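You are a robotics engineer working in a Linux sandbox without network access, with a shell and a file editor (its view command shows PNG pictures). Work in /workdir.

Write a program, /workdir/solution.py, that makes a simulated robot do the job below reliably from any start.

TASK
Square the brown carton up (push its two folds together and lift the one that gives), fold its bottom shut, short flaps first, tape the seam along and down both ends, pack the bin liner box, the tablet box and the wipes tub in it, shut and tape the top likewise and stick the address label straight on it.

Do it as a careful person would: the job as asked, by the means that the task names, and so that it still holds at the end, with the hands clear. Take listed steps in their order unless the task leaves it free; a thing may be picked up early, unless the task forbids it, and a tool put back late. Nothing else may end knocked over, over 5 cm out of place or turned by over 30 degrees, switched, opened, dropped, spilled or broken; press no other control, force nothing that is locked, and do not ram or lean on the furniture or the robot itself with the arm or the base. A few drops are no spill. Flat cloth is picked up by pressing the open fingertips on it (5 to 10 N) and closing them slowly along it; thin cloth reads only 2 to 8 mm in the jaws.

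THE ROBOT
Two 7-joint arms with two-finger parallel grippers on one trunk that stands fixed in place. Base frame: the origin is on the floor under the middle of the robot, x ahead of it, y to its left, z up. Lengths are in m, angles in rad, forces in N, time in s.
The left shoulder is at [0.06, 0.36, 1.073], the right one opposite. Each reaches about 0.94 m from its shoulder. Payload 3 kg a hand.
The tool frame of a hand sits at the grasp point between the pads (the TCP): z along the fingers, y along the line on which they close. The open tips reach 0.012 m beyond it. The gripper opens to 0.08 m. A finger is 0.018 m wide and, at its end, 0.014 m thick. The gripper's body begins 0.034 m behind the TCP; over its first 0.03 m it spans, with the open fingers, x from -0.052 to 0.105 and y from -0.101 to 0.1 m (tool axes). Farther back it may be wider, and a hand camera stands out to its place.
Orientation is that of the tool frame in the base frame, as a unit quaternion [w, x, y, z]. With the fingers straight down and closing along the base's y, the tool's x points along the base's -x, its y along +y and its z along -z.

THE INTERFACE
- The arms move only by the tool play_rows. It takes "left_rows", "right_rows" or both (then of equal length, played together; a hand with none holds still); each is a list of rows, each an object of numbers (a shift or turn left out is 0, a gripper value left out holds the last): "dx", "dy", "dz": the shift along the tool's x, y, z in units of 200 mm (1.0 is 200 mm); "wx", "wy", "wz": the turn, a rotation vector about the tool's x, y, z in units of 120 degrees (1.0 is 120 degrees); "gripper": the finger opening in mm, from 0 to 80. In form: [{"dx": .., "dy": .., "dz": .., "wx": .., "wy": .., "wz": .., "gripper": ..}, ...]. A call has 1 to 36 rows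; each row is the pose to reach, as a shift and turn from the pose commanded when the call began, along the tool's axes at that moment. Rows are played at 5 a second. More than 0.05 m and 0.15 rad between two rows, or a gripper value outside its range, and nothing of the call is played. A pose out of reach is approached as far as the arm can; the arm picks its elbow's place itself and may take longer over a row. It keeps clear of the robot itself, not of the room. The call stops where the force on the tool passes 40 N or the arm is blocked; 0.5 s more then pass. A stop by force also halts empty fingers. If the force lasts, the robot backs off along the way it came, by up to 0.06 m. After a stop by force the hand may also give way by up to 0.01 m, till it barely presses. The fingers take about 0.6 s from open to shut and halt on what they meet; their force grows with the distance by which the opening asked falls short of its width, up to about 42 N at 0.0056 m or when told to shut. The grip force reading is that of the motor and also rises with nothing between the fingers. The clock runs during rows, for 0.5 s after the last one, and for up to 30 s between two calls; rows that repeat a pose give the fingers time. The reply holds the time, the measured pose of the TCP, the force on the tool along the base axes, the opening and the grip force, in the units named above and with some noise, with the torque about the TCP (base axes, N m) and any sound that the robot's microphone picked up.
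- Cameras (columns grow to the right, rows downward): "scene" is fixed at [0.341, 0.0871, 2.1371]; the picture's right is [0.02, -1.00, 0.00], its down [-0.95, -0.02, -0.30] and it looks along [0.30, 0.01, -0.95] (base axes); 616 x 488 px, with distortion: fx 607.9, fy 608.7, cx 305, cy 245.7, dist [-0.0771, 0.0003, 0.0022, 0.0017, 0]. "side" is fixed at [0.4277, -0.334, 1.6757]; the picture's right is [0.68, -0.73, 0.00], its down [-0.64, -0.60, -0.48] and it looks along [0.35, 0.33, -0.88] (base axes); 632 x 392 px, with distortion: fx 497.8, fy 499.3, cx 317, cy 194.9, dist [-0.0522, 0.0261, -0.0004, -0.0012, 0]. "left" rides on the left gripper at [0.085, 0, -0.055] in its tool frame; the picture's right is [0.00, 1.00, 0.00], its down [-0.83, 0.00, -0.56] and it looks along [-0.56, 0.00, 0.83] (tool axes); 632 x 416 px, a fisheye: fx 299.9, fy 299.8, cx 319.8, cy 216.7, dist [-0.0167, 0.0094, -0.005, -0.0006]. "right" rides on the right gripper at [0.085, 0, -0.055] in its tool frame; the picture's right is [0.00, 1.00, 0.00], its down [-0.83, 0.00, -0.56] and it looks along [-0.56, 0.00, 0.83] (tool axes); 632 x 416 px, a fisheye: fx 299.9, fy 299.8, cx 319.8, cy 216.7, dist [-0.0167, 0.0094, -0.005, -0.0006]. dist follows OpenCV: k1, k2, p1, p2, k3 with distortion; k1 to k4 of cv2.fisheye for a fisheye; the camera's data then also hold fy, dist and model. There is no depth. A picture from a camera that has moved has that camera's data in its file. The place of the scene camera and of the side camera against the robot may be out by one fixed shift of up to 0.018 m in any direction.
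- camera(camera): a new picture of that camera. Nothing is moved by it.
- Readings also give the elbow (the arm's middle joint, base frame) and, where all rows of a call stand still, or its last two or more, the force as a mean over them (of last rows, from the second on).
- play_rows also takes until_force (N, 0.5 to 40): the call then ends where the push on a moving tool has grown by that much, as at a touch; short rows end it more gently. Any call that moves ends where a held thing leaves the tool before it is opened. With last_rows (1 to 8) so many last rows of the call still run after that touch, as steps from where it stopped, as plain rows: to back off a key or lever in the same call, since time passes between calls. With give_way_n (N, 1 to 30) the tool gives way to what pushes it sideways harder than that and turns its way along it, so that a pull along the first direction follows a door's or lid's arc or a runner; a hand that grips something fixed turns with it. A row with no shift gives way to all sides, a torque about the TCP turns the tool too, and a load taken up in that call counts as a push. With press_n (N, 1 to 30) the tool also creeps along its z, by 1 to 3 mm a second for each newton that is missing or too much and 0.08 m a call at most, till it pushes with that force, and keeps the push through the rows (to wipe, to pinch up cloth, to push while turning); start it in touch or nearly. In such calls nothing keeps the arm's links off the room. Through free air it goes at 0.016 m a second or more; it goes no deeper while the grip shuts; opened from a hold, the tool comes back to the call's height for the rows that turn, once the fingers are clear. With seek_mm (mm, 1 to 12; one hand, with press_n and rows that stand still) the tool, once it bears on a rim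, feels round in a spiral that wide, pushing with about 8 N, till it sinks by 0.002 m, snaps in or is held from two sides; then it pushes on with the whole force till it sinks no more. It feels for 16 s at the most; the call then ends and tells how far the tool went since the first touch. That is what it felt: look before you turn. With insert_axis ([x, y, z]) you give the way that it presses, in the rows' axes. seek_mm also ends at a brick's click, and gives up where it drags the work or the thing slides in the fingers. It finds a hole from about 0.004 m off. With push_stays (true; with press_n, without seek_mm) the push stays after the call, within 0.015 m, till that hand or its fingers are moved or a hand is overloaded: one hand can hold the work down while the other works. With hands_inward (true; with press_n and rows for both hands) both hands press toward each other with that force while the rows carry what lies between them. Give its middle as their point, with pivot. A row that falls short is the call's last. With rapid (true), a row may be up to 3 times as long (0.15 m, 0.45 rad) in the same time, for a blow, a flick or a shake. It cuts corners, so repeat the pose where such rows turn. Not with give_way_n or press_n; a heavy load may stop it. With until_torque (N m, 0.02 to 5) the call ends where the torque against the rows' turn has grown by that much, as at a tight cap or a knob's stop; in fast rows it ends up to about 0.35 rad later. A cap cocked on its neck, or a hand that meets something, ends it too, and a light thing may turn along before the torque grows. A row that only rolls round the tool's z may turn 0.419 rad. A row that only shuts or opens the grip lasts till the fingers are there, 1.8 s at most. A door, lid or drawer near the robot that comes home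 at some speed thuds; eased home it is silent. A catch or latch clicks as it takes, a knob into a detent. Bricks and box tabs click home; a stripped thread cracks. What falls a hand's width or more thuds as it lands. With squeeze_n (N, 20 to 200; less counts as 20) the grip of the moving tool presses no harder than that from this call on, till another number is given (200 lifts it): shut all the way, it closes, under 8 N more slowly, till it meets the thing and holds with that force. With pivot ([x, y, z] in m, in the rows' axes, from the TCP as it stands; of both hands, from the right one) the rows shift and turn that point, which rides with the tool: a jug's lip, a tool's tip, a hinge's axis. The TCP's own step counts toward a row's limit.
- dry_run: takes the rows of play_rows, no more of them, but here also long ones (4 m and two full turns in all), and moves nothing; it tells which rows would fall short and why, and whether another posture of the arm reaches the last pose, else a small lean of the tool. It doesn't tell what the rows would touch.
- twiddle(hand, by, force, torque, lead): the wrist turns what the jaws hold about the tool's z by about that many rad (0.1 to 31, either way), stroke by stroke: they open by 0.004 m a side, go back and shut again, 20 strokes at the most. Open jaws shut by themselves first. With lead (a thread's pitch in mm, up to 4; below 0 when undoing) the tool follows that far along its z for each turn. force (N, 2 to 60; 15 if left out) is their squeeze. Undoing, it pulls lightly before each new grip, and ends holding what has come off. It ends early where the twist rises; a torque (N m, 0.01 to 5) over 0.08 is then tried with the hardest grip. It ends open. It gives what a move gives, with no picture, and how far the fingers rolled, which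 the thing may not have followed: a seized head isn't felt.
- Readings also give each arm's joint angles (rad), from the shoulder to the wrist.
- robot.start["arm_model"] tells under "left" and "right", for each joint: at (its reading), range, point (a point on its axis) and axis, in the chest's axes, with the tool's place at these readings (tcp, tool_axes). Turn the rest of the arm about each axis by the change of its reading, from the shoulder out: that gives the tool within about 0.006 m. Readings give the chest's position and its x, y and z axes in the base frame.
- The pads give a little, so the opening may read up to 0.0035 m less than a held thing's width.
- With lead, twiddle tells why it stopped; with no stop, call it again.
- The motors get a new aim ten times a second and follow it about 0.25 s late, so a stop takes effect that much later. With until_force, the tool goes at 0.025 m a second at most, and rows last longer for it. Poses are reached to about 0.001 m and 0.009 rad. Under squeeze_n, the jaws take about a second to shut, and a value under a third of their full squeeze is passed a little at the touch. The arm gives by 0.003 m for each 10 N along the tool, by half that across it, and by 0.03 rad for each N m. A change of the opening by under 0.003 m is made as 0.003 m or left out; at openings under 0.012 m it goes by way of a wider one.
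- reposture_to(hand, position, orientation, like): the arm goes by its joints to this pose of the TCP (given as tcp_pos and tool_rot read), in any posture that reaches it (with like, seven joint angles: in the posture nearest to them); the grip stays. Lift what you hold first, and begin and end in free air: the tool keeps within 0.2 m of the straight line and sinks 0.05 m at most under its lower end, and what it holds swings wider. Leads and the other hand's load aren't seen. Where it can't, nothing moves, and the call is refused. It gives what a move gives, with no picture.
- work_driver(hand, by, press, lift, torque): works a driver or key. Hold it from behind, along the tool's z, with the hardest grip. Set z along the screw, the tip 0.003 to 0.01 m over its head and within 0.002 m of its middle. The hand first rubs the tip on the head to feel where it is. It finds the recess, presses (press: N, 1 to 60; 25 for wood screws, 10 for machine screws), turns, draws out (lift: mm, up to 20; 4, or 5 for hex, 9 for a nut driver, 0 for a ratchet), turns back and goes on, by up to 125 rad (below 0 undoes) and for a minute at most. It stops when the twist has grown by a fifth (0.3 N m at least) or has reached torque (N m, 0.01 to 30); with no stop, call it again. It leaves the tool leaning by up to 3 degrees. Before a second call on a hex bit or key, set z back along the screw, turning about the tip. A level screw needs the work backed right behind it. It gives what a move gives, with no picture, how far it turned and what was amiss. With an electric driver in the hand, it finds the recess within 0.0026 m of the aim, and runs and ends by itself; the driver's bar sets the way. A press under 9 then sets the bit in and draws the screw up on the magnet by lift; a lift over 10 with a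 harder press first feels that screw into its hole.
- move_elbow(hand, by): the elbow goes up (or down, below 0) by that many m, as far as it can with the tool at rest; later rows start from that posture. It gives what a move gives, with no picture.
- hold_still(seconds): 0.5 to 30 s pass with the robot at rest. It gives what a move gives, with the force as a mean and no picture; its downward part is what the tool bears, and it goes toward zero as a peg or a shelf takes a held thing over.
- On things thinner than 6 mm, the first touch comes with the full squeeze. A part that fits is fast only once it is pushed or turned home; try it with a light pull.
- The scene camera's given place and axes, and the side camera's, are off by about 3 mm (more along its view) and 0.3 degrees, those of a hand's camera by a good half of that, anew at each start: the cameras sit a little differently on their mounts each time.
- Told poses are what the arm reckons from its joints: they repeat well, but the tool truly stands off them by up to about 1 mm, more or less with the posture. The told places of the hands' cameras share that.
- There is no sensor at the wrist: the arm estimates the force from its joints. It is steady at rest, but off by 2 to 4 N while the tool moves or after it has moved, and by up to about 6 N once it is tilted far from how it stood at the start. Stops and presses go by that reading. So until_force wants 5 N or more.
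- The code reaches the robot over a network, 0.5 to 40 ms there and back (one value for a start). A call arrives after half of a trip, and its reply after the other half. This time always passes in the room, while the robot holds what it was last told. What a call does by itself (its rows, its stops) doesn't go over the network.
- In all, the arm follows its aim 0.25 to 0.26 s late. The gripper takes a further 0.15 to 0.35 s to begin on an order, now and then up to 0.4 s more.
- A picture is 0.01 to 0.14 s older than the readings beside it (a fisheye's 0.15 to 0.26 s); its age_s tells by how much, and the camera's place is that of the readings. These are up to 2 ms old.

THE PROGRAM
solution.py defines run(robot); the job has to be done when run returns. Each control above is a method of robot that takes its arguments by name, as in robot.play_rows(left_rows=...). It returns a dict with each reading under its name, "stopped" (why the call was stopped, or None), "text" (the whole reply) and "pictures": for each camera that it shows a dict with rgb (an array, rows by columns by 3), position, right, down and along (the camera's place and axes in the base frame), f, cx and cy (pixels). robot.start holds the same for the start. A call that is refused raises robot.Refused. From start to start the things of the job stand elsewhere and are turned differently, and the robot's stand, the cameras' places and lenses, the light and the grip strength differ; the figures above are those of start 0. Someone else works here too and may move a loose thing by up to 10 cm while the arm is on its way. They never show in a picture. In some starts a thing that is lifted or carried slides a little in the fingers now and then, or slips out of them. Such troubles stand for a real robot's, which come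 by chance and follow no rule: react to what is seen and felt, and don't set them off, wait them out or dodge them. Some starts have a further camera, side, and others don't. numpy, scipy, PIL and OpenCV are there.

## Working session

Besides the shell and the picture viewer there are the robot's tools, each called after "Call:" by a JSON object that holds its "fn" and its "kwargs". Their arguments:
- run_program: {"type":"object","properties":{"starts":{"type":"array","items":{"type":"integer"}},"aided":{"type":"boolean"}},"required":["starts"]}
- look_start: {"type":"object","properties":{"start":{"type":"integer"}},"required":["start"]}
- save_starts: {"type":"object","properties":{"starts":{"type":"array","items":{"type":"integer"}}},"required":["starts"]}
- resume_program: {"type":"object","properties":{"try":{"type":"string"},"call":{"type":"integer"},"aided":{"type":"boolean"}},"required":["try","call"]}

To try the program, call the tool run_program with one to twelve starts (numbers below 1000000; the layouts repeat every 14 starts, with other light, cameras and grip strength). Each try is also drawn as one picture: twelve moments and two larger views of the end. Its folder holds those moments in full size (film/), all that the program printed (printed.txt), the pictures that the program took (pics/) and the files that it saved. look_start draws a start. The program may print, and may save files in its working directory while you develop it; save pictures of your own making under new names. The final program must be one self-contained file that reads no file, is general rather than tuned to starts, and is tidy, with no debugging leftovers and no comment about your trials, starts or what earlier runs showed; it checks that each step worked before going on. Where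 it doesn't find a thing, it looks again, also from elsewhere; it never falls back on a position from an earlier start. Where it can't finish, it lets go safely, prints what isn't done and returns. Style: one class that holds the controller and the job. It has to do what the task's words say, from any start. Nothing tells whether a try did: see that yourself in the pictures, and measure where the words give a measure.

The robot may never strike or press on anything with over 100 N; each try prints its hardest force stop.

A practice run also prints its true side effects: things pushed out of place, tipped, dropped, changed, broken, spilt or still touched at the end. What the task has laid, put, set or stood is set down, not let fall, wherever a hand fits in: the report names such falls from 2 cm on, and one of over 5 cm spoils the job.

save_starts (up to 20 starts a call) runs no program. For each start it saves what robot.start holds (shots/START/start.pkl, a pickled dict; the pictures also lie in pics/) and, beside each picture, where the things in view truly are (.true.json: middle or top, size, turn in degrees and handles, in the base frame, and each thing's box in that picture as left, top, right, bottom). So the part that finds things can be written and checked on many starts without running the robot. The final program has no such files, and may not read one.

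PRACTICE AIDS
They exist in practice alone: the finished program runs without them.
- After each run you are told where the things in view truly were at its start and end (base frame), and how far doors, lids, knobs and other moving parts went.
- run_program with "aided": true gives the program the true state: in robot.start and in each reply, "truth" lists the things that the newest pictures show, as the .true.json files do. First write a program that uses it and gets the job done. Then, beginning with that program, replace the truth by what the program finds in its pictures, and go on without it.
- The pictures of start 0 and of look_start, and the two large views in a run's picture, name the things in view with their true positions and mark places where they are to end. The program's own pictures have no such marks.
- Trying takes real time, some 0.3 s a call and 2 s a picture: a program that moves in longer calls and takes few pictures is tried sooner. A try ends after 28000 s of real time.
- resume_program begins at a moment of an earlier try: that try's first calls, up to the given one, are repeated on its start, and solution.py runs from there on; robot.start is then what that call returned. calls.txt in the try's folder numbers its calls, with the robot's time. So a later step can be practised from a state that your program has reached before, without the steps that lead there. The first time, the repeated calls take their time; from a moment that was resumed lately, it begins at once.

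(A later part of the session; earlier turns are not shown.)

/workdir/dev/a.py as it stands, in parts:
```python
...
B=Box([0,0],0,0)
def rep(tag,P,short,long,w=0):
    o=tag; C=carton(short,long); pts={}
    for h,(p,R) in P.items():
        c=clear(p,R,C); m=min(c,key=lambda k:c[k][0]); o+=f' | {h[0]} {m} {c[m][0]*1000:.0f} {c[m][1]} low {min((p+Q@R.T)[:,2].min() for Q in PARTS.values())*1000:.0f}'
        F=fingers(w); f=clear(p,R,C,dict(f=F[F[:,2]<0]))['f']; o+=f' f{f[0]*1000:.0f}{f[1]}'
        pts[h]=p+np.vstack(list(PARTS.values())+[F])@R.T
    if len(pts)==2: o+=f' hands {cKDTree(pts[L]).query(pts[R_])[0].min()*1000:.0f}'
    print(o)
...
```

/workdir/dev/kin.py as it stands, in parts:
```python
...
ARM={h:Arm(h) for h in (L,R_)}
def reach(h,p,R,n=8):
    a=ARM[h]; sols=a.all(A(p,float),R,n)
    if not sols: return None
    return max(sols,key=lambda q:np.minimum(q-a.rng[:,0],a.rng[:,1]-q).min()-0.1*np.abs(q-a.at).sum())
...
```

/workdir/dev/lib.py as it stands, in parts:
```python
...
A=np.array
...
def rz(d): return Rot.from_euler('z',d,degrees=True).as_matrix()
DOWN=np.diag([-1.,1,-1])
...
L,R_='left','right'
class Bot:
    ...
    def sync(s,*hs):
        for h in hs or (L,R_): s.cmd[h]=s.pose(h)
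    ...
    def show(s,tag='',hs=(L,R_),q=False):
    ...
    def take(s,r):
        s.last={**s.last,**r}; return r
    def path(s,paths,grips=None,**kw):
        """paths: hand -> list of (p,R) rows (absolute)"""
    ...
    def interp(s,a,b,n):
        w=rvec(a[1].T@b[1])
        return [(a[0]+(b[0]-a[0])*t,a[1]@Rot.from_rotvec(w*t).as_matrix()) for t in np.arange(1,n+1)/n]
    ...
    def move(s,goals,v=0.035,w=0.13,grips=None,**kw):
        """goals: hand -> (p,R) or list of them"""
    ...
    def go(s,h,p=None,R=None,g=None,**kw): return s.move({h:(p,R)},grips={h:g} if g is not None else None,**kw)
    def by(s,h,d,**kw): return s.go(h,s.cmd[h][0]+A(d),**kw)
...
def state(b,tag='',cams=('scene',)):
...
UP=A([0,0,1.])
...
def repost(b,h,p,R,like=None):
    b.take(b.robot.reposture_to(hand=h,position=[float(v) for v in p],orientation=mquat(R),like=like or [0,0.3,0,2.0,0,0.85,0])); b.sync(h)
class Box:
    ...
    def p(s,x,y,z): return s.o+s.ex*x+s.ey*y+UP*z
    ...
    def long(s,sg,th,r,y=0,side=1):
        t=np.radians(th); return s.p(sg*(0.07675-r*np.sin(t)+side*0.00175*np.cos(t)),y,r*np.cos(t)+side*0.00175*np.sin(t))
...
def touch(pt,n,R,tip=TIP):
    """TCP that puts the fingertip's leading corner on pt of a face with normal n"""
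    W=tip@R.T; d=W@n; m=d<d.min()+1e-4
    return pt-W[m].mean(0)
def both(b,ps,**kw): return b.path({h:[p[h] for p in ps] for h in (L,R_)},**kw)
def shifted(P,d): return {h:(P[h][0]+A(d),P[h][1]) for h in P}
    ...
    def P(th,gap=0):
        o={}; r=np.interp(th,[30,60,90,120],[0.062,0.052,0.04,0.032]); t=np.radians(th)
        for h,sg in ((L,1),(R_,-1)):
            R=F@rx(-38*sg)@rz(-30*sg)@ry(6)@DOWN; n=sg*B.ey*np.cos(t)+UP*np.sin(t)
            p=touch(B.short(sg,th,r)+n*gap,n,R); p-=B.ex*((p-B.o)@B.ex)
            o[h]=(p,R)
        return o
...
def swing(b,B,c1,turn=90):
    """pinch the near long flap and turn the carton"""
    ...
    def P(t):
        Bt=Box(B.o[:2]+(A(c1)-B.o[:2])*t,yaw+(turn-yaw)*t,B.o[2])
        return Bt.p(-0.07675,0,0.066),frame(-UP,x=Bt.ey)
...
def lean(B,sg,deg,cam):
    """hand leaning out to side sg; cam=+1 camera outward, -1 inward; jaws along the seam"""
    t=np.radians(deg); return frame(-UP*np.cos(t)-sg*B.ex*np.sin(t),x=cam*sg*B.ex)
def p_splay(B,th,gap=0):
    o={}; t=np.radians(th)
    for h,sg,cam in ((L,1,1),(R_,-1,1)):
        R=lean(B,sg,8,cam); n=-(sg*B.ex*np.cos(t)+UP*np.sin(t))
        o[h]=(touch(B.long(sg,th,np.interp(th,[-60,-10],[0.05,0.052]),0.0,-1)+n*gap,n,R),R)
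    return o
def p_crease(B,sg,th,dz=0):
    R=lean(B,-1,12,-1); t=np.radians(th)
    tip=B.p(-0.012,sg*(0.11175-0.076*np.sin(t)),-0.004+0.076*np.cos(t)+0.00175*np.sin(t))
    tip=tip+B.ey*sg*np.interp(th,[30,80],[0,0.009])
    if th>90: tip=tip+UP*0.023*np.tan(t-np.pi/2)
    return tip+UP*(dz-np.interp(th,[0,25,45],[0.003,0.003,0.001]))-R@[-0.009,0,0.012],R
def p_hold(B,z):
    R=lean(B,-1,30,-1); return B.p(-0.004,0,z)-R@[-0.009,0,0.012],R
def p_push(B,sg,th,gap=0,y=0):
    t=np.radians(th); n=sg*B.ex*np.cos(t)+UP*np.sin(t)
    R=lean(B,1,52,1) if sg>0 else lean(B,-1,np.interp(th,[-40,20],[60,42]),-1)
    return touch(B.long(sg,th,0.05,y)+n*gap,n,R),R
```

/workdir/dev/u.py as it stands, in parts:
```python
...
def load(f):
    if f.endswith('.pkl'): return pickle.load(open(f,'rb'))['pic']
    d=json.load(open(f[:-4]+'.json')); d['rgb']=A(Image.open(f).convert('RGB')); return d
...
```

```bash
cd /workdir; cat dev/e1.py; cat dev/mk.sh dev/last.sh; cat dev/col.py; cat dev/a.py; cat dev/kin.py; cat dev/u.py
```

```text
def fl(b,tag):
    b.pic('scene'); T=b.truth()
    if 'brown carton right bottom flap' not in T: b.pic('side'); T.update(b.truth())
    print(tag,[t['now'] for n,t in T.items() if 'left bottom' in n or 'right bottom' in n],b.force(L).round(1),b.force(R_).round(1))
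def run(robot):
    b=Bot(robot); B=Box([0.660,-0.068],-1,0.9265)
    P=fold_short(b,B,only=True); b.cmd=P(90); a=90
    def to(t):
        nonlocal a
        both(b,[P(x) for x in np.linspace(a,t,int(abs(t-a)/8)+2)[1:]]); a=t
    for top,dw in ((90,0),(90,10),(90,30),(116,0),(116,30),(130,0),(130,30),(142,5)):
        to(top)
        if dw: b.take(robot.hold_still(seconds=dw))
        fl(b,f'at {top} {dw}'); to(25); fl(b,'   rest')
    b.take(robot.hold_still(seconds=30)); fl(b,'   later')
#!/bin/bash
cd /workdir; cat dev/lib.py "$@" > solution.py
#!/bin/bash
# montage of the newest run's pictures: cols scale [sed range]
d=$(ls -d /workdir/runs/*/ | tail -1); cd $d/pics; python3 /workdir/dev/mont.py ${1:-3} ${2:-1} $(ls *.png | grep -v ^000 | sed -n "${3:-1,16}p")
import sys; sys.path.insert(0,'/workdir/dev')
from lib import *
def boxpts(x0,x1,y0,y1,z0,z1,d=0.005):
    g=[np.linspace(a,b,max(2,int(np.ceil(abs(b-a)/d))+1)) for a,b in ((x0,x1),(y0,y1),(z0,z1))]
    X,Y,Z=np.meshgrid(*g,indexing='ij'); m=np.zeros(X.shape,bool); m[[0,-1]]=True; m[:,[0,-1]]=True; m[:,:,[0,-1]]=True
    return np.column_stack([X[m],Y[m],Z[m]])
def fingers(w):
    o=[]
    for s in (1,-1):
        for z in np.linspace(0.012,-0.034,16):
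            t=np.interp(z,[-0.018,0.012],[0.026,0.014])
            for y in np.linspace(0,t,4):
                for x in (-0.009,0,0.009): o.append([x,s*(w/2+y),z])
    return A(o)
def _body():
    P=boxpts(-0.03,0.03,-0.101,0.101,-0.105,-0.034); P[:,0]*=np.interp(P[:,2],[-0.06,-0.034],[1,0.7])
    return P
def _cyl(r,z0,z1):
    return A([[r*np.cos(a),r*np.sin(a),z] for a in np.linspace(0,6.28,40) for z in np.arange(z1,z0,-0.008)])
PARTS=dict(body=_body(),black=boxpts(-0.052,-0.028,-0.016,0.016,-0.078,-0.045),cam=np.vstack([boxpts(0.07,0.105,-0.012,0.012,-0.08,-0.048,0.004),np.linspace([0.03,0,-0.092],[0.085,0,-0.06],12)]),
  link=np.vstack([_cyl(0.046,-0.25,-0.11),boxpts(-0.025,0.025,-0.09,-0.04,-0.15,-0.115,0.008)]))
def sdf(P,box):
    c,R,h=box; q=np.abs((P-c)@R)-h
def carton(short=(0,0),long=(0,0)):
    """boxes in the carton frame (x across, y along, z=0 at wall top); index 0: + side"""
    o={}
        o[f'wl{i}']=(A([s*0.07675,0,-0.0505]),np.eye(3),A([0.00175,0.111,0.0505]))
        o[f'ws{i}']=(A([0,s*0.11175,-0.0525]),np.eye(3),A([0.076,0.00175,0.0485]))
        R=ry(-s*long[i]); o[f'L{i}']=(A([s*0.07675,0,0])+R@[0,0,0.038],R,A([0.00175,0.11,0.038]))
        R=rx(s*short[i]); o[f'S{i}']=(A([0,s*0.11175,-0.004])+R@[0,0,0.038],R,A([0.072,0.00175,0.038]))
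    return o
def clear(p,R,boxes,parts=None):
    out={}
    for n,P in (parts or PARTS).items():
        W=p+P@R.T; out[n]=min((sdf(W,b).min(),k) for k,b in boxes.items())
    return out
from col import *
from scipy.spatial import cKDTree
B=Box([0,0],0,0)
def rep(tag,P,short,long,w=0):
    o=tag; C=carton(short,long); pts={}
    for h,(p,R) in P.items():
        c=clear(p,R,C); m=min(c,key=lambda k:c[k][0]); o+=f' | {h[0]} {m} {c[m][0]*1000:.0f} {c[m][1]} low {min((p+Q@R.T)[:,2].min() for Q in PARTS.values())*1000:.0f}'
        F=fingers(w); f=clear(p,R,C,dict(f=F[F[:,2]<0]))['f']; o+=f' f{f[0]*1000:.0f}{f[1]}'
        pts[h]=p+np.vstack(list(PARTS.values())+[F])@R.T
    if len(pts)==2: o+=f' hands {cKDTree(pts[L]).query(pts[R_])[0].min()*1000:.0f}'
    print(o)
if __name__=='__main__':
    rep('splay0',p_splay(B,0,0.012),(0,0),(0,0))
    for th in (0,-20,-45,-65): rep(f'splay{th}',p_splay(B,th),(0,0),(th,th))
    for th in (0,45,90,108): rep(f'crease{th}',{R_:p_crease(B,1,th)},(th,0),(-37,-37))
    rep('hold',{R_:p_hold(B,0.033),L:p_push(B,1,-37,0.02,0.05)},(63,63),(-37,-37),0.08)
    for th in (-37,0,20,40,55,70): rep(f'push{th}',{R_:p_hold(B,-0.007),L:p_push(B,1,th,0,0.05)},(94,94),(th,-37),0.08)
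    for th in (-37,0,45,90): rep(f'B{th}',{R_:p_push(B,-1,th),L:p_push(B,1,90,0,0.05)},(90,90),(90,th),0.04)
import numpy as np, pickle
from scipy.spatial.transform import Rotation as Rot
from scipy.optimize import least_squares
import sys; sys.path.insert(0,'/workdir/dev')
from lib import *
ST=pickle.load(open('/workdir/shots/0/start.pkl','rb'))
def rod(a,t):
    K=np.array([[0,-a[2],a[1]],[a[2],0,-a[0]],[-a[1],a[0],0]]); return np.eye(3)+np.sin(t)*K+(1-np.cos(t))*K@K
class Arm:
    def __init__(s,h,st=ST):
        m=st['arm_model'][h]; s.at=A(m['at']); s.rng=A(m['range']); s.pt=A(m['point'])+A(st['chest position']); s.ax=A([unit(a) for a in m['axis']])
        s.tcp=A(m['tcp'])+A(st['chest position']); s.R=A(m['tool_axes']).T
    def fk(s,q,full=False):
        R=np.eye(3); t=np.zeros(3); P=[];X=[]
        for i in range(7):
            p=R@s.pt[i]+t; a=R@s.ax[i]; P.append(p); X.append(a)
            Q=rod(a,q[i]-s.at[i]); R=Q@R; t=Q@(t-p)+p
        if full: return R@s.tcp+t,R@s.R,A(P),A(X)
        return R@s.tcp+t,R@s.R
    def ik(s,p,R,q0,it=60,margin=0.05):
        q=A(q0,float).copy(); lo=s.rng[:,0]+margin; hi=s.rng[:,1]-margin
        for _ in range(it):
            tp,tR,P,X=s.fk(q,True)
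            e=np.r_[p-tp,0.3*rvec(R@tR.T)]
            if np.linalg.norm(e)<2e-4: break
            J=np.vstack([np.cross(X,tp-P).T,0.3*X.T])
            for k in range(3):
                dq=J.T@np.linalg.solve(J@J.T+1e-4*np.eye(6),e)
                bad=((q<=lo)&(dq<0))|((q>=hi)&(dq>0))
                if not bad.any(): break
                J[:,bad]=0
            q=np.clip(q+dq*min(1,0.25/np.abs(dq).max()),lo,hi)
        return q,np.linalg.norm(e)
    def all(s,p,R,n=30,seed=0):
        rg=np.random.default_rng(seed); out=[]
        for i in range(n):
            q0=s.at.copy()+rg.normal(0,0.8,7) if i else s.at
            q,e=s.ik(p,R,np.clip(q0,s.rng[:,0]+.1,s.rng[:,1]-.1))
            if e<1e-3: out.append(q)
        return out
ARM={h:Arm(h) for h in (L,R_)}
def reach(h,p,R,n=8):
    a=ARM[h]; sols=a.all(A(p,float),R,n)
    if not sols: return None
    return max(sols,key=lambda q:np.minimum(q-a.rng[:,0],a.rng[:,1]-q).min()-0.1*np.abs(q-a.at).sum())
if __name__=='__main__':
    print(ARM[R_].fk([0.483, 0.272, 0.089, 1.988, -0.372, 0.614, 0.84]))
    for x in (0.5,0.6,0.7,0.8,0.85,0.9):
        for z in (0.76,0.85,0.95):
            print(x,z,[ reach(R_,[x,y,z],DOWN,3) is not None for y in (-0.4,-0.2,0,0.2,0.3)])
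import sys,json,glob,os; sys.path.insert(0,'/workdir/dev')
from lib import *
from PIL import Image
def load(f):
    if f.endswith('.pkl'): return pickle.load(open(f,'rb'))['pic']
    d=json.load(open(f[:-4]+'.json')); d['rgb']=A(Image.open(f).convert('RGB')); return d
def save(im,f='/workdir/dev/v.png'): Image.fromarray(np.clip(im,0,255).astype(np.uint8)).save(f)
def grid(im,x0,y0,res,step=0.01,sy=1,lab=2):
    im=im.copy(); ov=im.copy(); h,w=im.shape[:2]
    for k in range(int(np.ceil(x0/step)),int((x0+w*res)/step)+1):
        c=int(round((k*step-x0)/res)); cv2.line(ov,(c,0),(c,h),(0,255,255),1)
        if k%lab==0: cv2.putText(im,f'{k*step*1000:.0f}',(c+2,12),0,0.4,(255,255,0),1); cv2.putText(ov,f'{k*step*1000:.0f}',(c+2,12),0,0.4,(255,255,0),1)
    ys=sorted([y0,y0+sy*h*res])
    for k in range(int(np.ceil(ys[0]/step)),int(ys[1]/step)+1):
        r=int(round((k*step-y0)/res*sy)); cv2.line(ov,(0,r),(w,r),(0,255,255),1)
        if k%lab==0: cv2.putText(im,f'{k*step*1000:.0f}',(2,r-2),0,0.4,(255,255,0),1); cv2.putText(ov,f'{k*step*1000:.0f}',(2,r-2),0,0.4,(255,255,0),1)
    return cv2.addWeighted(im,0.75,ov,0.25,0)
```

View /workdir/start0/pics/000_scene.png

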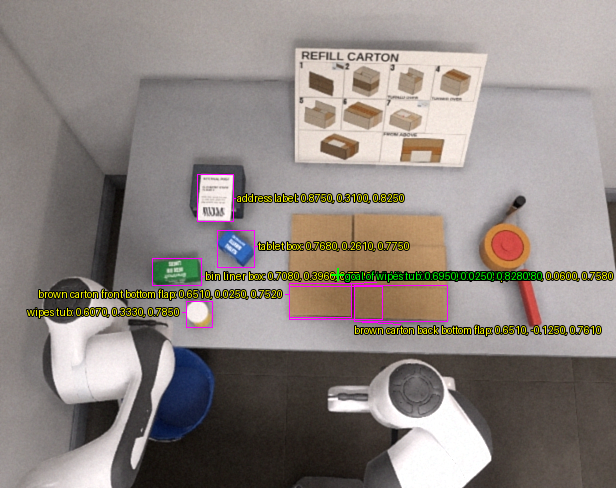

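View /workdir/start0/pics/000_side.png

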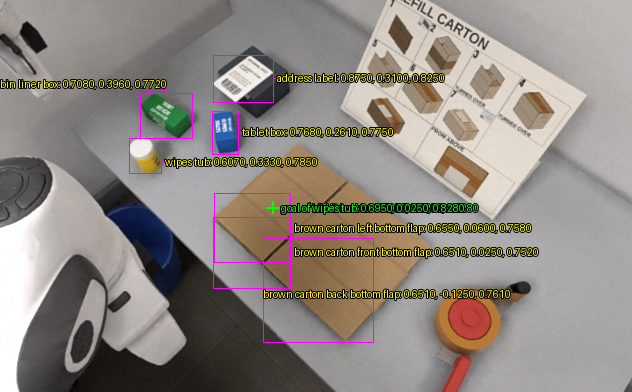

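```bash
cd /workdir; ls runs/025_start0 runs/025_start0/pics | head -50; cat runs/025_start0/printed.txt | head -40; python3 - <<'E'
import json
d=json.load(open('shots/0/pics/000_scene.true.json'))
t=d if isinstance(d,list) else d.get('things',d)
for x in t: print(x)
E
```

```text
runs/025_start0:
calls.txt
film
film.png
p01_scene.pkl
p02_scene.pkl
p03_scene.pkl
p04_scene.pkl
p05_scene.pkl
p06_scene.pkl
p07_scene.pkl
p08_scene.pkl
p09_scene.pkl
p10_scene.pkl
p11_scene.pkl
p12_scene.pkl
p13_scene.pkl
p14_scene.pkl
p15_scene.pkl
p16_scene.pkl
p17_scene.pkl
pics
printed.txt
solution.py

runs/025_start0/pics:
075_scene.json
075_scene.png
077_scene.json
077_scene.png
081_scene.json
081_scene.png
083_scene.json
083_scene.png
087_scene.json
087_scene.png
089_scene.json
089_scene.png
091_scene.json
091_scene.png
093_scene.json
093_scene.png
097_scene.json
097_scene.png
099_scene.json
099_scene.png
101_scene.json
101_scene.png
103_scene.json
103_scene.png
at 90 0 [86.2, 87.6] [-0.6 -3.3  6.3] [-0.5  3.2  4.4]
   rest [44.1, 45.0] [-0.1 -0.4 -0.6] [-1.3 -0.1 -0.8]
at 90 10 [87.2, 88.0] [-0.1 -3.2  5.2] [-0.3  2.4  2.8]
   rest [51.1, 51.6] [-1.2  0.1 -0.9] [-1.5 -0.3 -0.6]
at 90 30 [87.9, 88.4] [-1.  -1.9  6.1] [-0.8  2.4  3.2]
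   rest [51.7, 52.1] [-1.  -0.9  0.1] [-0.9 -0.1 -1. ]
at 116 0 [112.0, 111.2] [-0.7 -5.9  3.4] [-0.7  5.5  1.4]
   rest [57.6, 57.3] [ 0.2 -1.2 -0.6] [-0.6 -0.3 -0.5]
at 116 30 [112.2, 113.3] [-0.1 -4.7  4. ] [-1.1  3.6  2.3]
   rest [67.2, 67.9] [ 0.1 -1.2 -0.6] [-1.1 -0.9 -0.3]
at 130 0 [125.7, 126.4] [ 0.2 -5.8  3.7] [-1.2  4.4  2. ]
   rest [70.6, 70.2] [-1.4 -0.5  0.8] [-0.7 -0.6 -1.2]
at 130 30 [127.0, 127.3] [-2.  -5.9  4.4] [-0.1  3.1  1. ]
   rest [76.7, 76.6] [-0.6 -0.2  0.3] [-1.6 -1.3 -0.9]
at 142 5 [128.6, 129.0] [  0.7 -14.7  10.1] [-2.  11.   8.9]
   rest [77.8, 77.5] [ 0.1 -0.3  0.3] [-2.   0.7 -0.3]
   later [77.8, 77.5] [ 0.1 -0.3  0.3] [-2.   0.5 -0.4]
{'name': 'brown carton', 'centre': [0.74, 0.025, 0.752], 'size': [0.22, 0.101, 0.004], 'yaw': -90.0, 'tilt': 0, 'foot_top_z': [0.75, 0.753]}
{'name': 'bin liner box', 'centre': [0.708, 0.396, 0.772], 'size': [0.105, 0.045, 0.045], 'yaw': 97.0, 'tilt': 0, 'foot_top_z': [0.75, 0.795], 'box': [152, 258, 201, 285]}
{'name': 'brown carton inside', 'top': [0.695, 0.025, 0.828], 'size': [0.208, 0.138], 'yaw': -90.0}
{'name': 'tablet box', 'centre': [0.768, 0.261, 0.775], 'size': [0.075, 0.042, 0.05], 'yaw': -127.0, 'tilt': 0, 'foot_top_z': [0.75, 0.8], 'box': [217, 230, 254, 267]}
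{'name': 'wipes tub', 'centre': [0.607, 0.333, 0.785], 'size': [0.048, 0.048, 0.071], 'yaw': 42.0, 'tilt': 0, 'foot_top_z': [0.75, 0.821], 'box': [186, 301, 212, 327]}
{'name': 'address label', 'centre': [0.875, 0.31, 0.825], 'size': [0.076, 0.114, 0.0], 'yaw': -90.0, 'tilt': 0, 'foot_top_z': [0.824, 0.826], 'box': [197, 174, 233, 221]}
{'name': 'brown carton back bottom flap', 'centre': [0.651, -0.125, 0.761], 'handles': [[0.621, -0.161, 0.761]], 'moves': 'turns', 'axis': [0.0, -1.0, 0.0], 'pivot': [0.689, -0.125, 0.761], 'now': 0.0, 'shut_open': [90.0, 0.0], 'box': [354, 285, 447, 321]}
{'name': 'brown carton front bottom flap', 'centre': [0.651, 0.025, 0.752], 'handles': [[0.621, 0.061, 0.752]], 'moves': 'turns', 'axis': [0.0, 1.0, 0.0], 'pivot': [0.689, 0.025, 0.752], 'now': 0.0, 'shut_open': [90.0, 0.0], 'box': [289, 286, 382, 319]}
{'name': 'brown carton left bottom flap', 'centre': [0.655, 0.06, 0.758], 'handles': [[0.625, 0.036, 0.759]], 'moves': 'turns', 'axis': [0.0, -1.0, 0.03], 'pivot': [0.693, 0.06, 0.758], 'now': 0.0, 'shut_open': [90.0, 0.0], 'box': [289, 283, 351, 317]}
```

```bash
cd /workdir/dev
python3 a.py; cat > t.py <<'E'
from a import *
def hold(z,lat,le): 
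    R=lean(B,-1,le,-1); return B.p(lat,0,z)-R@[-0.009,0,0.012],R
def push(th,le,cam,r=0.05,y=0.05):
    t=np.radians(th); n=B.ex*np.cos(t)+UP*np.sin(t); R=lean(B,1,le,cam); return touch(B.long(1,th,r,y),n,R),R
for lat,le in ((-0.004,30),(-0.02,30),(-0.02,35),(-0.03,25)):
  for ple,cam in ((52,1),(62,1),(45,1)):
    for th in (-37,45,70,90):
        rep(f'{lat} {le} {ple} {cam} th{th}',{R_:hold(-0.007,lat,le),L:push(th,ple,cam)},(94,94),(th,-37),0.08)
E
python3 t.py
```

```text
splay0 | l body 20 L0 low 96 f9L0 | r body 20 L1 low 96 f9L1 hands 21
splay0 | l body 22 L0 low 96 f-2L0 | r body 22 L1 low 96 f-2L1 hands 45
splay-20 | l body 22 L0 low 93 f3L0 | r body 22 L1 low 93 f3L1 hands 81
splay-45 | l body 24 S0 low 81 f7L0 | r body 24 S0 low 81 f7L1 hands 118
splay-65 | l body 27 S0 low 67 f10L0 | r body 27 S0 low 67 f10L1 hands 138
crease0 | r body 40 S0 low 111 f9S0
crease45 | r body 42 S0 low 92 f11S0
crease90 | r black 33 L1 low 39 f11S0
crease108 | r black 23 L1 low 23 f9S0
hold | r body 35 S0 low 61 f12S0 | l body 30 L0 low -26 f23L0 hands 93
push-37 | r black 16 L1 low 21 f10S0 | l body 21 L0 low -14 f3L0 hands 66
push0 | r black 16 L1 low 21 f10S0 | l body 31 L0 low -3 f10L0 hands 43
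push20 | r black 16 L1 low 21 f10S0 | l body 40 L0 low -5 f12L0 hands 30
push40 | r black 16 L1 low 21 f10S0 | l body 46 L0 low 1 f12L0 hands 5
push55 | r body 16 L0 low 21 f10S0 | l body 40 L0 low -9 f12L0 hands 3
push70 | r black 16 L1 low 21 f5L0 | l body 33 L0 low -20 f10L0 hands 5
B-37 | r body 22 L1 low 16 f5L1 | l body 19 L0 low -37 f8L0 hands 126
B0 | r body 30 L1 low 43 f9L1 | l body 19 L0 low -37 f8L0 hands 100
B45 | r body 45 L1 low 38 f12L1 | l body 19 L0 low -37 f8L0 hands 62
B90 | r black 24 L1 low 15 f9L1 | l body 19 L0 low -37 f8L0 hands 29
-0.004 30 52 1 th-37 | r black 16 L1 low 21 f10S0 | l body 21 L0 low -14 f3L0 hands 66
-0.004 30 52 1 th45 | r black 16 L1 low 21 f10S0 | l body 44 L0 low -2 f12L0 hands 4
-0.004 30 52 1 th70 | r black 16 L1 low 21 f5L0 | l body 33 L0 low -20 f10L0 hands 5
-0.004 30 52 1 th90 | r black 16 L1 low 21 f7L0 | l body 19 L0 low -37 f8L0 hands 17
-0.004 30 62 1 th-37 | r black 16 L1 low 21 f10S0 | l body 22 L0 low -34 f5L0 hands 77
-0.004 30 62 1 th45 | r black 16 L1 low 21 f10S0 | l body 40 L0 low -20 f12L0 hands 15
-0.004 30 62 1 th70 | r black 16 L1 low 21 f5L0 | l body 26 L0 low -38 f9L0 hands 19
-0.004 30 62 1 th90 | r black 16 L1 low 21 f7L0 | l body 11 L0 low -55 f6L0 hands 24
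-0.004 30 45 1 th-37 | r black 16 L1 low 21 f10S0 | l body 20 L0 low 1 f2L0 hands 58
-0.004 30 45 1 th45 | r black 16 L1 low 21 f10S0 | l body 46 L0 low 5 f12L0 hands 4
-0.004 30 45 1 th70 | r black 16 L1 low 21 f5L0 | l body 37 L0 low -7 f11L0 hands 1
-0.004 30 45 1 th90 | r black 16 L1 low 21 f7L0 | l body 24 L0 low -24 f9L0 hands 5
-0.02 30 52 1 th-37 | r black 4 L1 low 21 f10S0 | l body 21 L0 low -14 f3L0 hands 81
-0.02 30 52 1 th45 | r black 4 L1 low 21 f10S0 | l body 44 L0 low -2 f12L0 hands 17
-0.02 30 52 1 th70 | r black 4 L1 low 21 f10S0 | l body 33 L0 low -20 f10L0 hands 17
-0.02 30 52 1 th90 | r black 4 L1 low 21 f10S0 | l body 19 L0 low -37 f8L0 hands 22
-0.02 30 62 1 th-37 | r black 4 L1 low 21 f10S0 | l body 22 L0 low -34 f5L0 hands 87
-0.02 30 62 1 th45 | r black 4 L1 low 21 f10S0 | l body 40 L0 low -20 f12L0 hands 27
-0.02 30 62 1 th70 | r black 4 L1 low 21 f10S0 | l body 26 L0 low -38 f9L0 hands 22
-0.02 30 62 1 th90 | r black 4 L1 low 21 f10S0 | l body 11 L0 low -55 f6L0 hands 28
-0.02 30 45 1 th-37 | r black 4 L1 low 21 f10S0 | l body 20 L0 low 1 f2L0 hands 73
-0.02 30 45 1 th45 | r black 4 L1 low 21 f10S0 | l body 46 L0 low 5 f12L0 hands 18
-0.02 30 45 1 th70 | r black 4 L1 low 21 f10S0 | l body 37 L0 low -7 f11L0 hands 7
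-0.02 30 45 1 th90 | r black 4 L1 low 21 f10S0 | l body 24 L0 low -24 f9L0 hands 16
-0.02 35 52 1 th-37 | r black -2 L1 low 15 f9S0 | l body 21 L0 low -14 f3L0 hands 90
-0.02 35 52 1 th45 | r black -2 L1 low 15 f9S0 | l body 44 L0 low -2 f12L0 hands 27
-0.02 35 52 1 th70 | r black -2 L1 low 15 f9S0 | l body 33 L0 low -20 f10L0 hands 22
-0.02 35 52 1 th90 | r black -2 L1 low 15 f9S0 | l body 19 L0 low -37 f8L0 hands 27
-0.02 35 62 1 th-37 | r black -2 L1 low 15 f9S0 | l body 22 L0 low -34 f5L0 hands 98
-0.02 35 62 1 th45 | r black -2 L1 low 15 f9S0 | l body 40 L0 low -20 f12L0 hands 35
-0.02 35 62 1 th70 | r black -2 L1 low 15 f9S0 | l body 26 L0 low -38 f9L0 hands 27
-0.02 35 62 1 th90 | r black -2 L1 low 15 f9S0 | l body 11 L0 low -55 f6L0 hands 34
-0.02 35 45 1 th-37 | r black -2 L1 low 15 f9S0 | l body 20 L0 low 1 f2L0 hands 82
-0.02 35 45 1 th45 | r black -2 L1 low 15 f9S0 | l body 46 L0 low 5 f12L0 hands 24
-0.02 35 45 1 th70 | r black -2 L1 low 15 f9S0 | l body 37 L0 low -7 f11L0 hands 19
-0.02 35 45 1 th90 | r black -2 L1 low 15 f9S0 | l body 24 L0 low -24 f9L0 hands 23
-0.03 25 52 1 th-37 | r black 1 L1 low 26 f10S0 | l body 21 L0 low -14 f3L0 hands 83
-0.03 25 52 1 th45 | r black 1 L1 low 26 f10S0 | l body 44 L0 low -2 f12L0 hands 14
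-0.03 25 52 1 th70 | r black 1 L1 low 26 f10S0 | l body 33 L0 low -20 f10L0 hands 14
-0.03 25 52 1 th90 | r black 1 L1 low 26 f10S0 | l body 19 L0 low -37 f8L0 hands 22
-0.03 25 62 1 th-37 | r black 1 L1 low 26 f10S0 | l body 22 L0 low -34 f5L0 hands 83
-0.03 25 62 1 th45 | r black 1 L1 low 26 f10S0 | l body 40 L0 low -20 f12L0 hands 24
-0.03 25 62 1 th70 | r black 1 L1 low 26 f10S0 | l body 26 L0 low -38 f9L0 hands 23
-0.03 25 62 1 th90 | r black 1 L1 low 26 f10S0 | l body 11 L0 low -55 f6L0 hands 25
-0.03 25 45 1 th-37 | r black 1 L1 low 26 f10S0 | l body 20 L0 low 1 f2L0 hands 75
-0.03 25 45 1 th45 | r black 1 L1 low 26 f10S0 | l body 46 L0 low 5 f12L0 hands 16
-0.03 25 45 1 th70 | r black 1 L1 low 26 f10S0 | l body 37 L0 low -7 f11L0 hands 5
-0.03 25 45 1 th90 | r black 1 L1 low 26 f10S0 | l body 24 L0 low -24 f9L0 hands 13
```

```bash
cd /workdir/dev; python3 - <<'E'
s=open('lib.py').read()
i=s.index('def p_hold')
s=s[:i]+'''def p_hold(B,z):
    R=lean(B,-1,30,-1); return B.p(-0.014,0,z)-R@[-0.009,0,0.012],R
def p_push(B,sg,th,gap=0,y=0):
    t=np.radians(th); n=sg*B.ex*np.cos(t)+UP*np.sin(t)
    R=lean(B,1,58,1) if sg>0 else lean(B,-1,np.interp(th,[-40,20],[60,42]),-1)
    return touch(B.long(sg,th,0.05,y)+n*gap,n,R),R
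def wait(b,t): b.take(b.robot.hold_still(seconds=t))
def up(P,d): return (P[0]+(UP*d if np.isscalar(d) else A(d)),P[1])
def splay(b,B):
    b.move(shifted(p_splay(B,0,0.012),UP*0.07),grips={L:0,R_:0}); b.move(p_splay(B,0,0.012),v=0.02); b.sync()
    both(b,[p_splay(B,t) for t in np.linspace(0,-65,10)]); b.show('splay'); wait(b,8); state(b,'splay')
    both(b,[p_splay(B,t) for t in np.linspace(-58,-20,4)]); b.move(shifted(p_splay(B,-20),UP*0.07))
def crease(b,B,sg,top=108):
    b.move({R_:[up(p_crease(B,sg,0),0.04),p_crease(B,sg,0,0.008)]},grips={R_:0})
    b.path({R_:[p_crease(B,sg,t) for t in np.linspace(0,top,18)]}); b.show('crease',[R_]); wait(b,8); state(b,'crease')
    b.path({R_:[p_crease(B,sg,t) for t in np.linspace(top-8,50,5)]}); b.by(R_,UP*0.07)
'''
open('lib.py','w').write(s)
E
cat > e1.py <<'E'
def run(robot):
    b=Bot(robot); B=Box([0.660,-0.068],-1,0.9265)
    repost(b,R_,[0.5,-0.42,1.15],DOWN)
    B=swing(b,B,[0.66,-0.08],90); b.move({R_:([0.6,-0.25,1.15],None)}); state(b,'swung')
    splay(b,B); b.go(L,[0.6,0.25,1.15]); state(b,'splayed')
    crease(b,B,1); crease(b,B,-1); b.by(R_,[0,-0.15,0.03]); state(b,'creased',('scene','side'))
E
./mk.sh dev/e1.py
```

```text
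(no output)
```

Call:
{"fn": "resume_program", "kwargs": {"try": "021_start0", "call": 49, "aided": true}}

```text
start 0: the program crashed; ended at 171 s after 25 calls; force stops 0; side effects: none; picture: runs/026_start0/film.png
truly, at the start (base frame, m): brown carton middle [0.74, 0.025, 0.752], turned -90.0 degrees; bin liner box middle [0.708, 0.396, 0.772], turned 97.0 degrees; brown carton inside top [0.695, 0.025, 0.828], turned -90.0 degrees; tablet box middle [0.768, 0.261, 0.775], turned -127.0 degrees; wipes tub middle [0.607, 0.333, 0.785], turned 42.0 degrees; address label middle [0.875, 0.31, 0.825], turned -90.0 degrees; brown carton back bottom flap middle [0.651, -0.125, 0.761], turned to 0.0 degrees (shut 90.0, open 0.0); brown carton front bottom flap middle [0.651, 0.025, 0.752], turned to 0.0 degrees (shut 90.0, open 0.0); brown carton left bottom flap middle [0.655, 0.06, 0.758], turned to 0.0 degrees (shut 90.0, open 0.0)
truly, at the end (base frame, m): brown carton middle [0.654, -0.151, 0.876], turned -5.0 degrees; bin liner box middle [0.708, 0.396, 0.772], turned 97.0 degrees; brown carton inside top [0.66, -0.075, 0.921], turned -5.0 degrees; tablet box middle [0.768, 0.261, 0.775], turned -127.0 degrees; wipes tub middle [0.607, 0.333, 0.785], turned 42.0 degrees; address label middle [0.875, 0.31, 0.825], turned -90.0 degrees; brown carton front bottom flap middle [0.652, -0.173, 0.959], turned to -34.4 degrees (shut 90.0, open 0.0); brown carton right bottom flap middle [0.775, -0.084, 0.961], turned to -0.0 degrees (shut 90.0, open 0.0); brown carton left bottom flap middle [0.586, -0.07, 0.94], turned to 63.7 degrees (shut 90.0, open 0.0); brown carton back bottom flap middle [0.674, 0.023, 0.958], turned to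 -35.0 degrees (shut 90.0, open 0.0); brown carton back wall middle [0.673, 0.001, 0.876], turned to 92.5 degrees (shut 90.0, open 0.0); brown carton right wall middle [0.775, -0.084, 0.876], turned to 87.5 degrees (shut 90.0, open 0.0); brown carton left wall middle [0.552, -0.066, 0.876], turned to 87.5 degrees (shut 90.0, open 0.0); brown carton front top flap middle [0.654, -0.151, 0.788], turned to 0.2 degrees (shut 90.0, open 0.0); brown carton back top flap middle [0.673, 0.001, 0.788], turned to 1.0 degrees (shut 90.0, open 0.0); brown carton right top flap middle [0.774, -0.084, 0.792], turned to 1.2 degrees (shut 90.0, open 0.0)
truly, parts that move: brown carton back bottom flap turns from 90 (shut) to 0 (open) degrees: 0 at the start, -62.6 to 0 on the way, -35 at the end; brown carton front bottom flap turns from 90 (shut) to 0 (open) degrees: 0 at the start, -61.6 to 0.2 on the way, -34.4 at the end; brown carton left bottom flap turns from 90 (shut) to 0 (open) degrees: 0 at the start, 0 to 107.7 on the way, 63.7 at the end; brown carton right bottom flap turns from 90 (shut) to 0 (open) degrees: -0 at the start, -0 to -0 on the way, -0 at the end; brown carton right wall turns from 90 (shut) to 0 (open) degrees: 89.2 at the start, 79.1 to 89.2 on the way, 87.5 at the end; brown carton left wall turns from 90 (shut) to 0 (open) degrees: 89.2 at the start, 79.1 to 89.2 on the way, 87.5 at the end; brown carton back wall turns from 90 (shut) to 0 (open) degrees: 90.8 at the start, 90.8 to 100.9 on the way, 92.5 at the end; brown carton front top flap turns from 90 (shut) to 0 (open) degrees: 0.8 at the start, 0.1 to 0.8 on the way, 0.2 at the end
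pinch t=119 |r [584 -68 991] e[0.7 -1.2 -1.2] F[-0.3 0.0 -0.9] w3.0
swung t=123 |r [661 -158 992] e[0.9 -1.0 -0.5] F[-0.9 -0.8 -0.3] w3.0
   front [0.66, -0.158, 0.876] 0.0 t90 lW=79.4 bW=100.6 
splay t=134 |l [660 34 966] e[0.5 -0.1 3.9] F[0.8 -4.4 8.6] w0.0 |r [660 -193 966] e[0.4 1.4 4.0] F[-2.2 3.1 5.9] w0.0
   front [0.662, -0.157, 0.876] -3.0 t90 lW=84.4 bW=95.6 fB=-61.6 bB=-62.6 
   front [0.662, -0.157, 0.876] -3.0 t90 lW=84.4 bW=95.6 fB=-34.5 bB=-35.1 rT=1.2 
crease t=159 |r [612 -86 922] e[0.4 -0.0 1.2] F[0.8 0.1 3.1] w0.0
   front [0.653, -0.151, 0.876] -5.0 t90 lW=87.4 bW=92.6 lB=107.7 fB=-34.5 bB=-35.0 bT=1.0 
Traceback (most recent call last):
  File "solution.py", line 319, in run
    crease(b,B,1); crease(b,B,-1); b.by(R_,[0,-0.15,0.03]); state(b,'creased',('scene','side'))
                   ~~~~~~^^^^^^^^
  File "solution.py", line 312, in crease
    b.path({R_:[p_crease(B,sg,t) for t in np.linspace(0,top,18)]}); b.show('crease',[R_]); wait(b,8); state(b,'crease')
    ~~~~~~^^^^^^^^^^^^^^^^^^^^^^^^^^^^^^^^^^^^^^^^^^^^^^^^^^^^^^^^
  File "solution.py", line 61, in path
    r=s.take(s.robot.play_rows(**args,**kw))
             ~~~~~~~~~~~~~~~~~^^^^^^^^^^^^^
Refused: row 1 steps farther than a row can; nothing moved
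```

```bash
cd /workdir; tail -12 runs/026_start0/calls.txt | cut -c1-250; ls runs/026_start0/film; python3 - <<'E'
from PIL import Image
import glob
fs=sorted(glob.glob('/workdir/runs/026_start0/film/*'))
print([Image.open(f).size for f in fs[:2]])
E
```

```text
62 142.4 s camera
63 143.7 s play_rows
64 145.0 s play_rows
65 147.1 s play_rows
66 147.1 s camera
67 155.0 s play_rows
68 159.2 s play_rows
69 167.7 s hold_still
70 167.7 s camera
71 169.2 s play_rows
72 170.2 s play_rows
73 171.4 s play_rows
00_107s.png
01_113s.png
02_123s.png
03_126s.png
04_134s.png
05_142s.png
06_142s.png
07_147s.png
08_155s.png
09_168s.png
10_168s.png
11_171s.png
[(640, 400), (640, 400)]
```

View /workdir/runs/026_start0/film.png

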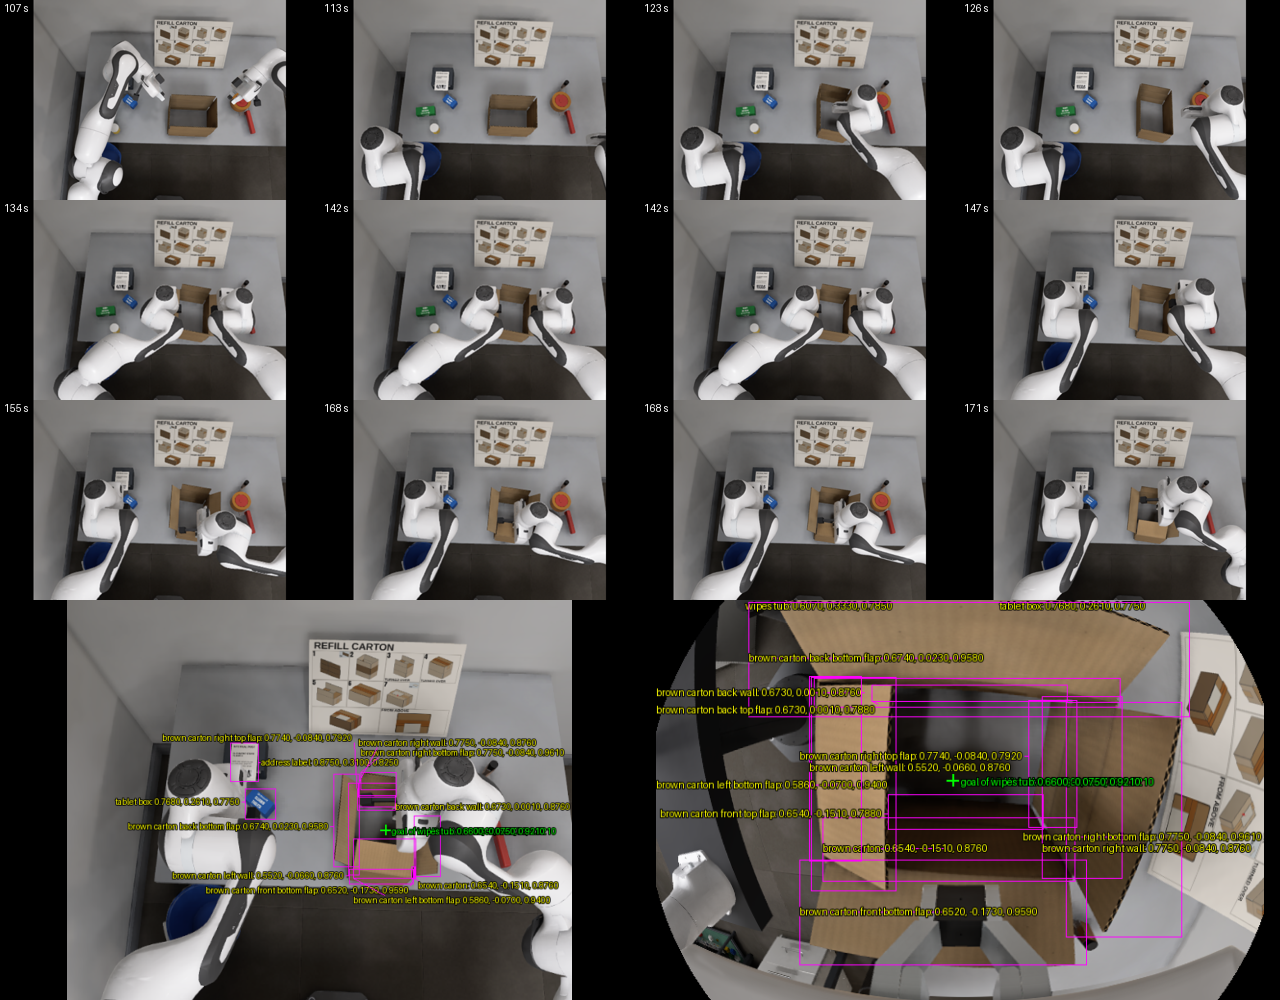

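```bash
cd /workdir/dev; python3 - <<'E'
s=open('lib.py').read()
i=s.index('def p_crease'); j=s.index('def p_hold')
s=s[:i]+'''def p_crease(B,sg,th,dz=0):
    R=lean(B,-1,12,-1); t=np.radians(th); far=sg*B.ey[0]>0
    le=np.interp(th,[20,75],[18,0])*far; R=Rot.from_rotvec(B.ex*np.radians(-le*np.sign(B.ex[1]))).as_matrix()@R
    tip=B.p(-0.012,sg*(0.11175-0.076*np.sin(t)),-0.004+0.076*np.cos(t)+0.00175*np.sin(t))
    if th>90: tip=tip+UP*0.018*np.tan(t-np.pi/2)
    return tip+UP*(dz-np.interp(th,[0,25,45],[0.003,0.003,0.001]))-R@[-0.009,-0.004*sg*np.sign(R[:,1]@B.ey),0.012],R
'''+s[j:]
s+='''def locate(b,top,tag='',cams=('scene',)):
    T=state(b,tag,cams); c=T['brown carton']; yaw=c['yaw']; ins=T['brown carton inside']['top']
    W=[t['centre'] for n,t in T.items() if n in('brown carton back wall',)]
    e=rz(yaw)@[0,1,0]; e*=np.sign(e@(A(ins)-c['centre'])); mid=A(c['centre'])+e*0.0768
    sh=[t['now']-90 if 'back wall' in n else 90-t['now'] for n,t in T.items() if n.endswith('wall')]
    if W: mid=(A(W[0])+c['centre'])/2
    y=(yaw+90+90)%180-90
    if y<-45: y+=180
    print('   box',mid[:2],y,'shear',sh[:1]); return Box(mid,y,top)
def shut_long(b,B):
    b.move({R_:[up(p_hold(B,0.033),0.07),p_hold(B,0.04)],L:[up(p_push(B,1,-37,0.025,0.05),0.08),p_push(B,1,-37,0.02,0.05)]},grips={R_:80,L:0}); b.sync()
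    b.go(R_,*p_hold(B,-0.007),v=0.008); b.show('hold'); state(b,'hold',('scene','right'))
    b.path({L:[p_push(B,1,-37,0.01,0.05)]+[p_push(B,1,t,0,0.05) for t in np.linspace(-37,50,13)]}); b.show('A50'); state(b,'A50',('right',))
    b.path({L:[p_push(B,1,t,0,0.05) for t in np.linspace(56,91,6)]}); b.show('A90'); state(b,'A90',('right',))
    b.by(R_,UP*0.12-B.ex*0.03); b.show('out'); state(b,'out',('right',))
    b.move({R_:[up(p_push(B,-1,-37,0.025),0.1),p_push(B,-1,-37,0.02)]},grips={R_:0})
    b.path({R_:[p_push(B,-1,-37,0.01)]+[p_push(B,-1,t) for t in np.linspace(-37,91,19)]}); b.show('B90'); state(b,'B90',('scene','side'))
'''
open('lib.py','w').write(s)
E
cat > e1.py <<'E'
def run(robot):
    b=Bot(robot); B=locate(b,0.9265)
    crease(b,B,-1); B=locate(b,0.9265,cams=('right',)); crease(b,B,1);  B=locate(b,0.9265,cams=('right',))
    shut_long(b,B)
E
./mk.sh dev/e1.py; python3 - <<'E'
import sys; sys.path.insert(0,'/workdir/dev')
from kin import *
print(ARM[R_].rng)
B=Box([0.662,-0.08],87,0.9265)
for th in (0,20,45,75,108): print(th,p_crease(B,-1,th)[0],p_crease(B,-1,th)[1][:,2],reach(R_,*up(p_crease(B,-1,th),0.04*(th==0))))
E
```

```text
[[-2.8623  2.8623]
 [-1.7279  1.7279]
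 [-2.8623  2.8623]
 [ 0.1047  3.0369]
 [-2.8623  2.8623]
 [-0.576   3.1241]
 [-3.6477  2.0769]]
0 [ 0.7729 -0.0915  1.0097] [ 0.3127  0.1918 -0.9303] [ 0.66    0.5376 -0.3846  1.5202  0.3797  0.7741  1.7239]
20 [ 0.7469 -0.0902  1.0057] [ 0.3127  0.1918 -0.9303] [ 0.6799  0.5053 -0.3593  1.6837  0.3891  0.6379  1.71  ]
45 [ 0.7213 -0.0888  0.9906] [ 0.1774  0.1989 -0.9638] [ 0.6931  0.4996 -0.375   1.6856  0.4249  0.7831  1.7139]
75 [ 0.704  -0.0879  0.9565] [ 0.0109  0.2076 -0.9781] [ 0.6789  0.5665 -0.3812  1.6271  0.4887  0.9523  1.7029]
108 [ 0.7051 -0.088   0.9191] [ 0.0109  0.2076 -0.9781] [ 0.6642  0.6199 -0.3586  1.6385  0.5182  0.8914  1.6747]
```

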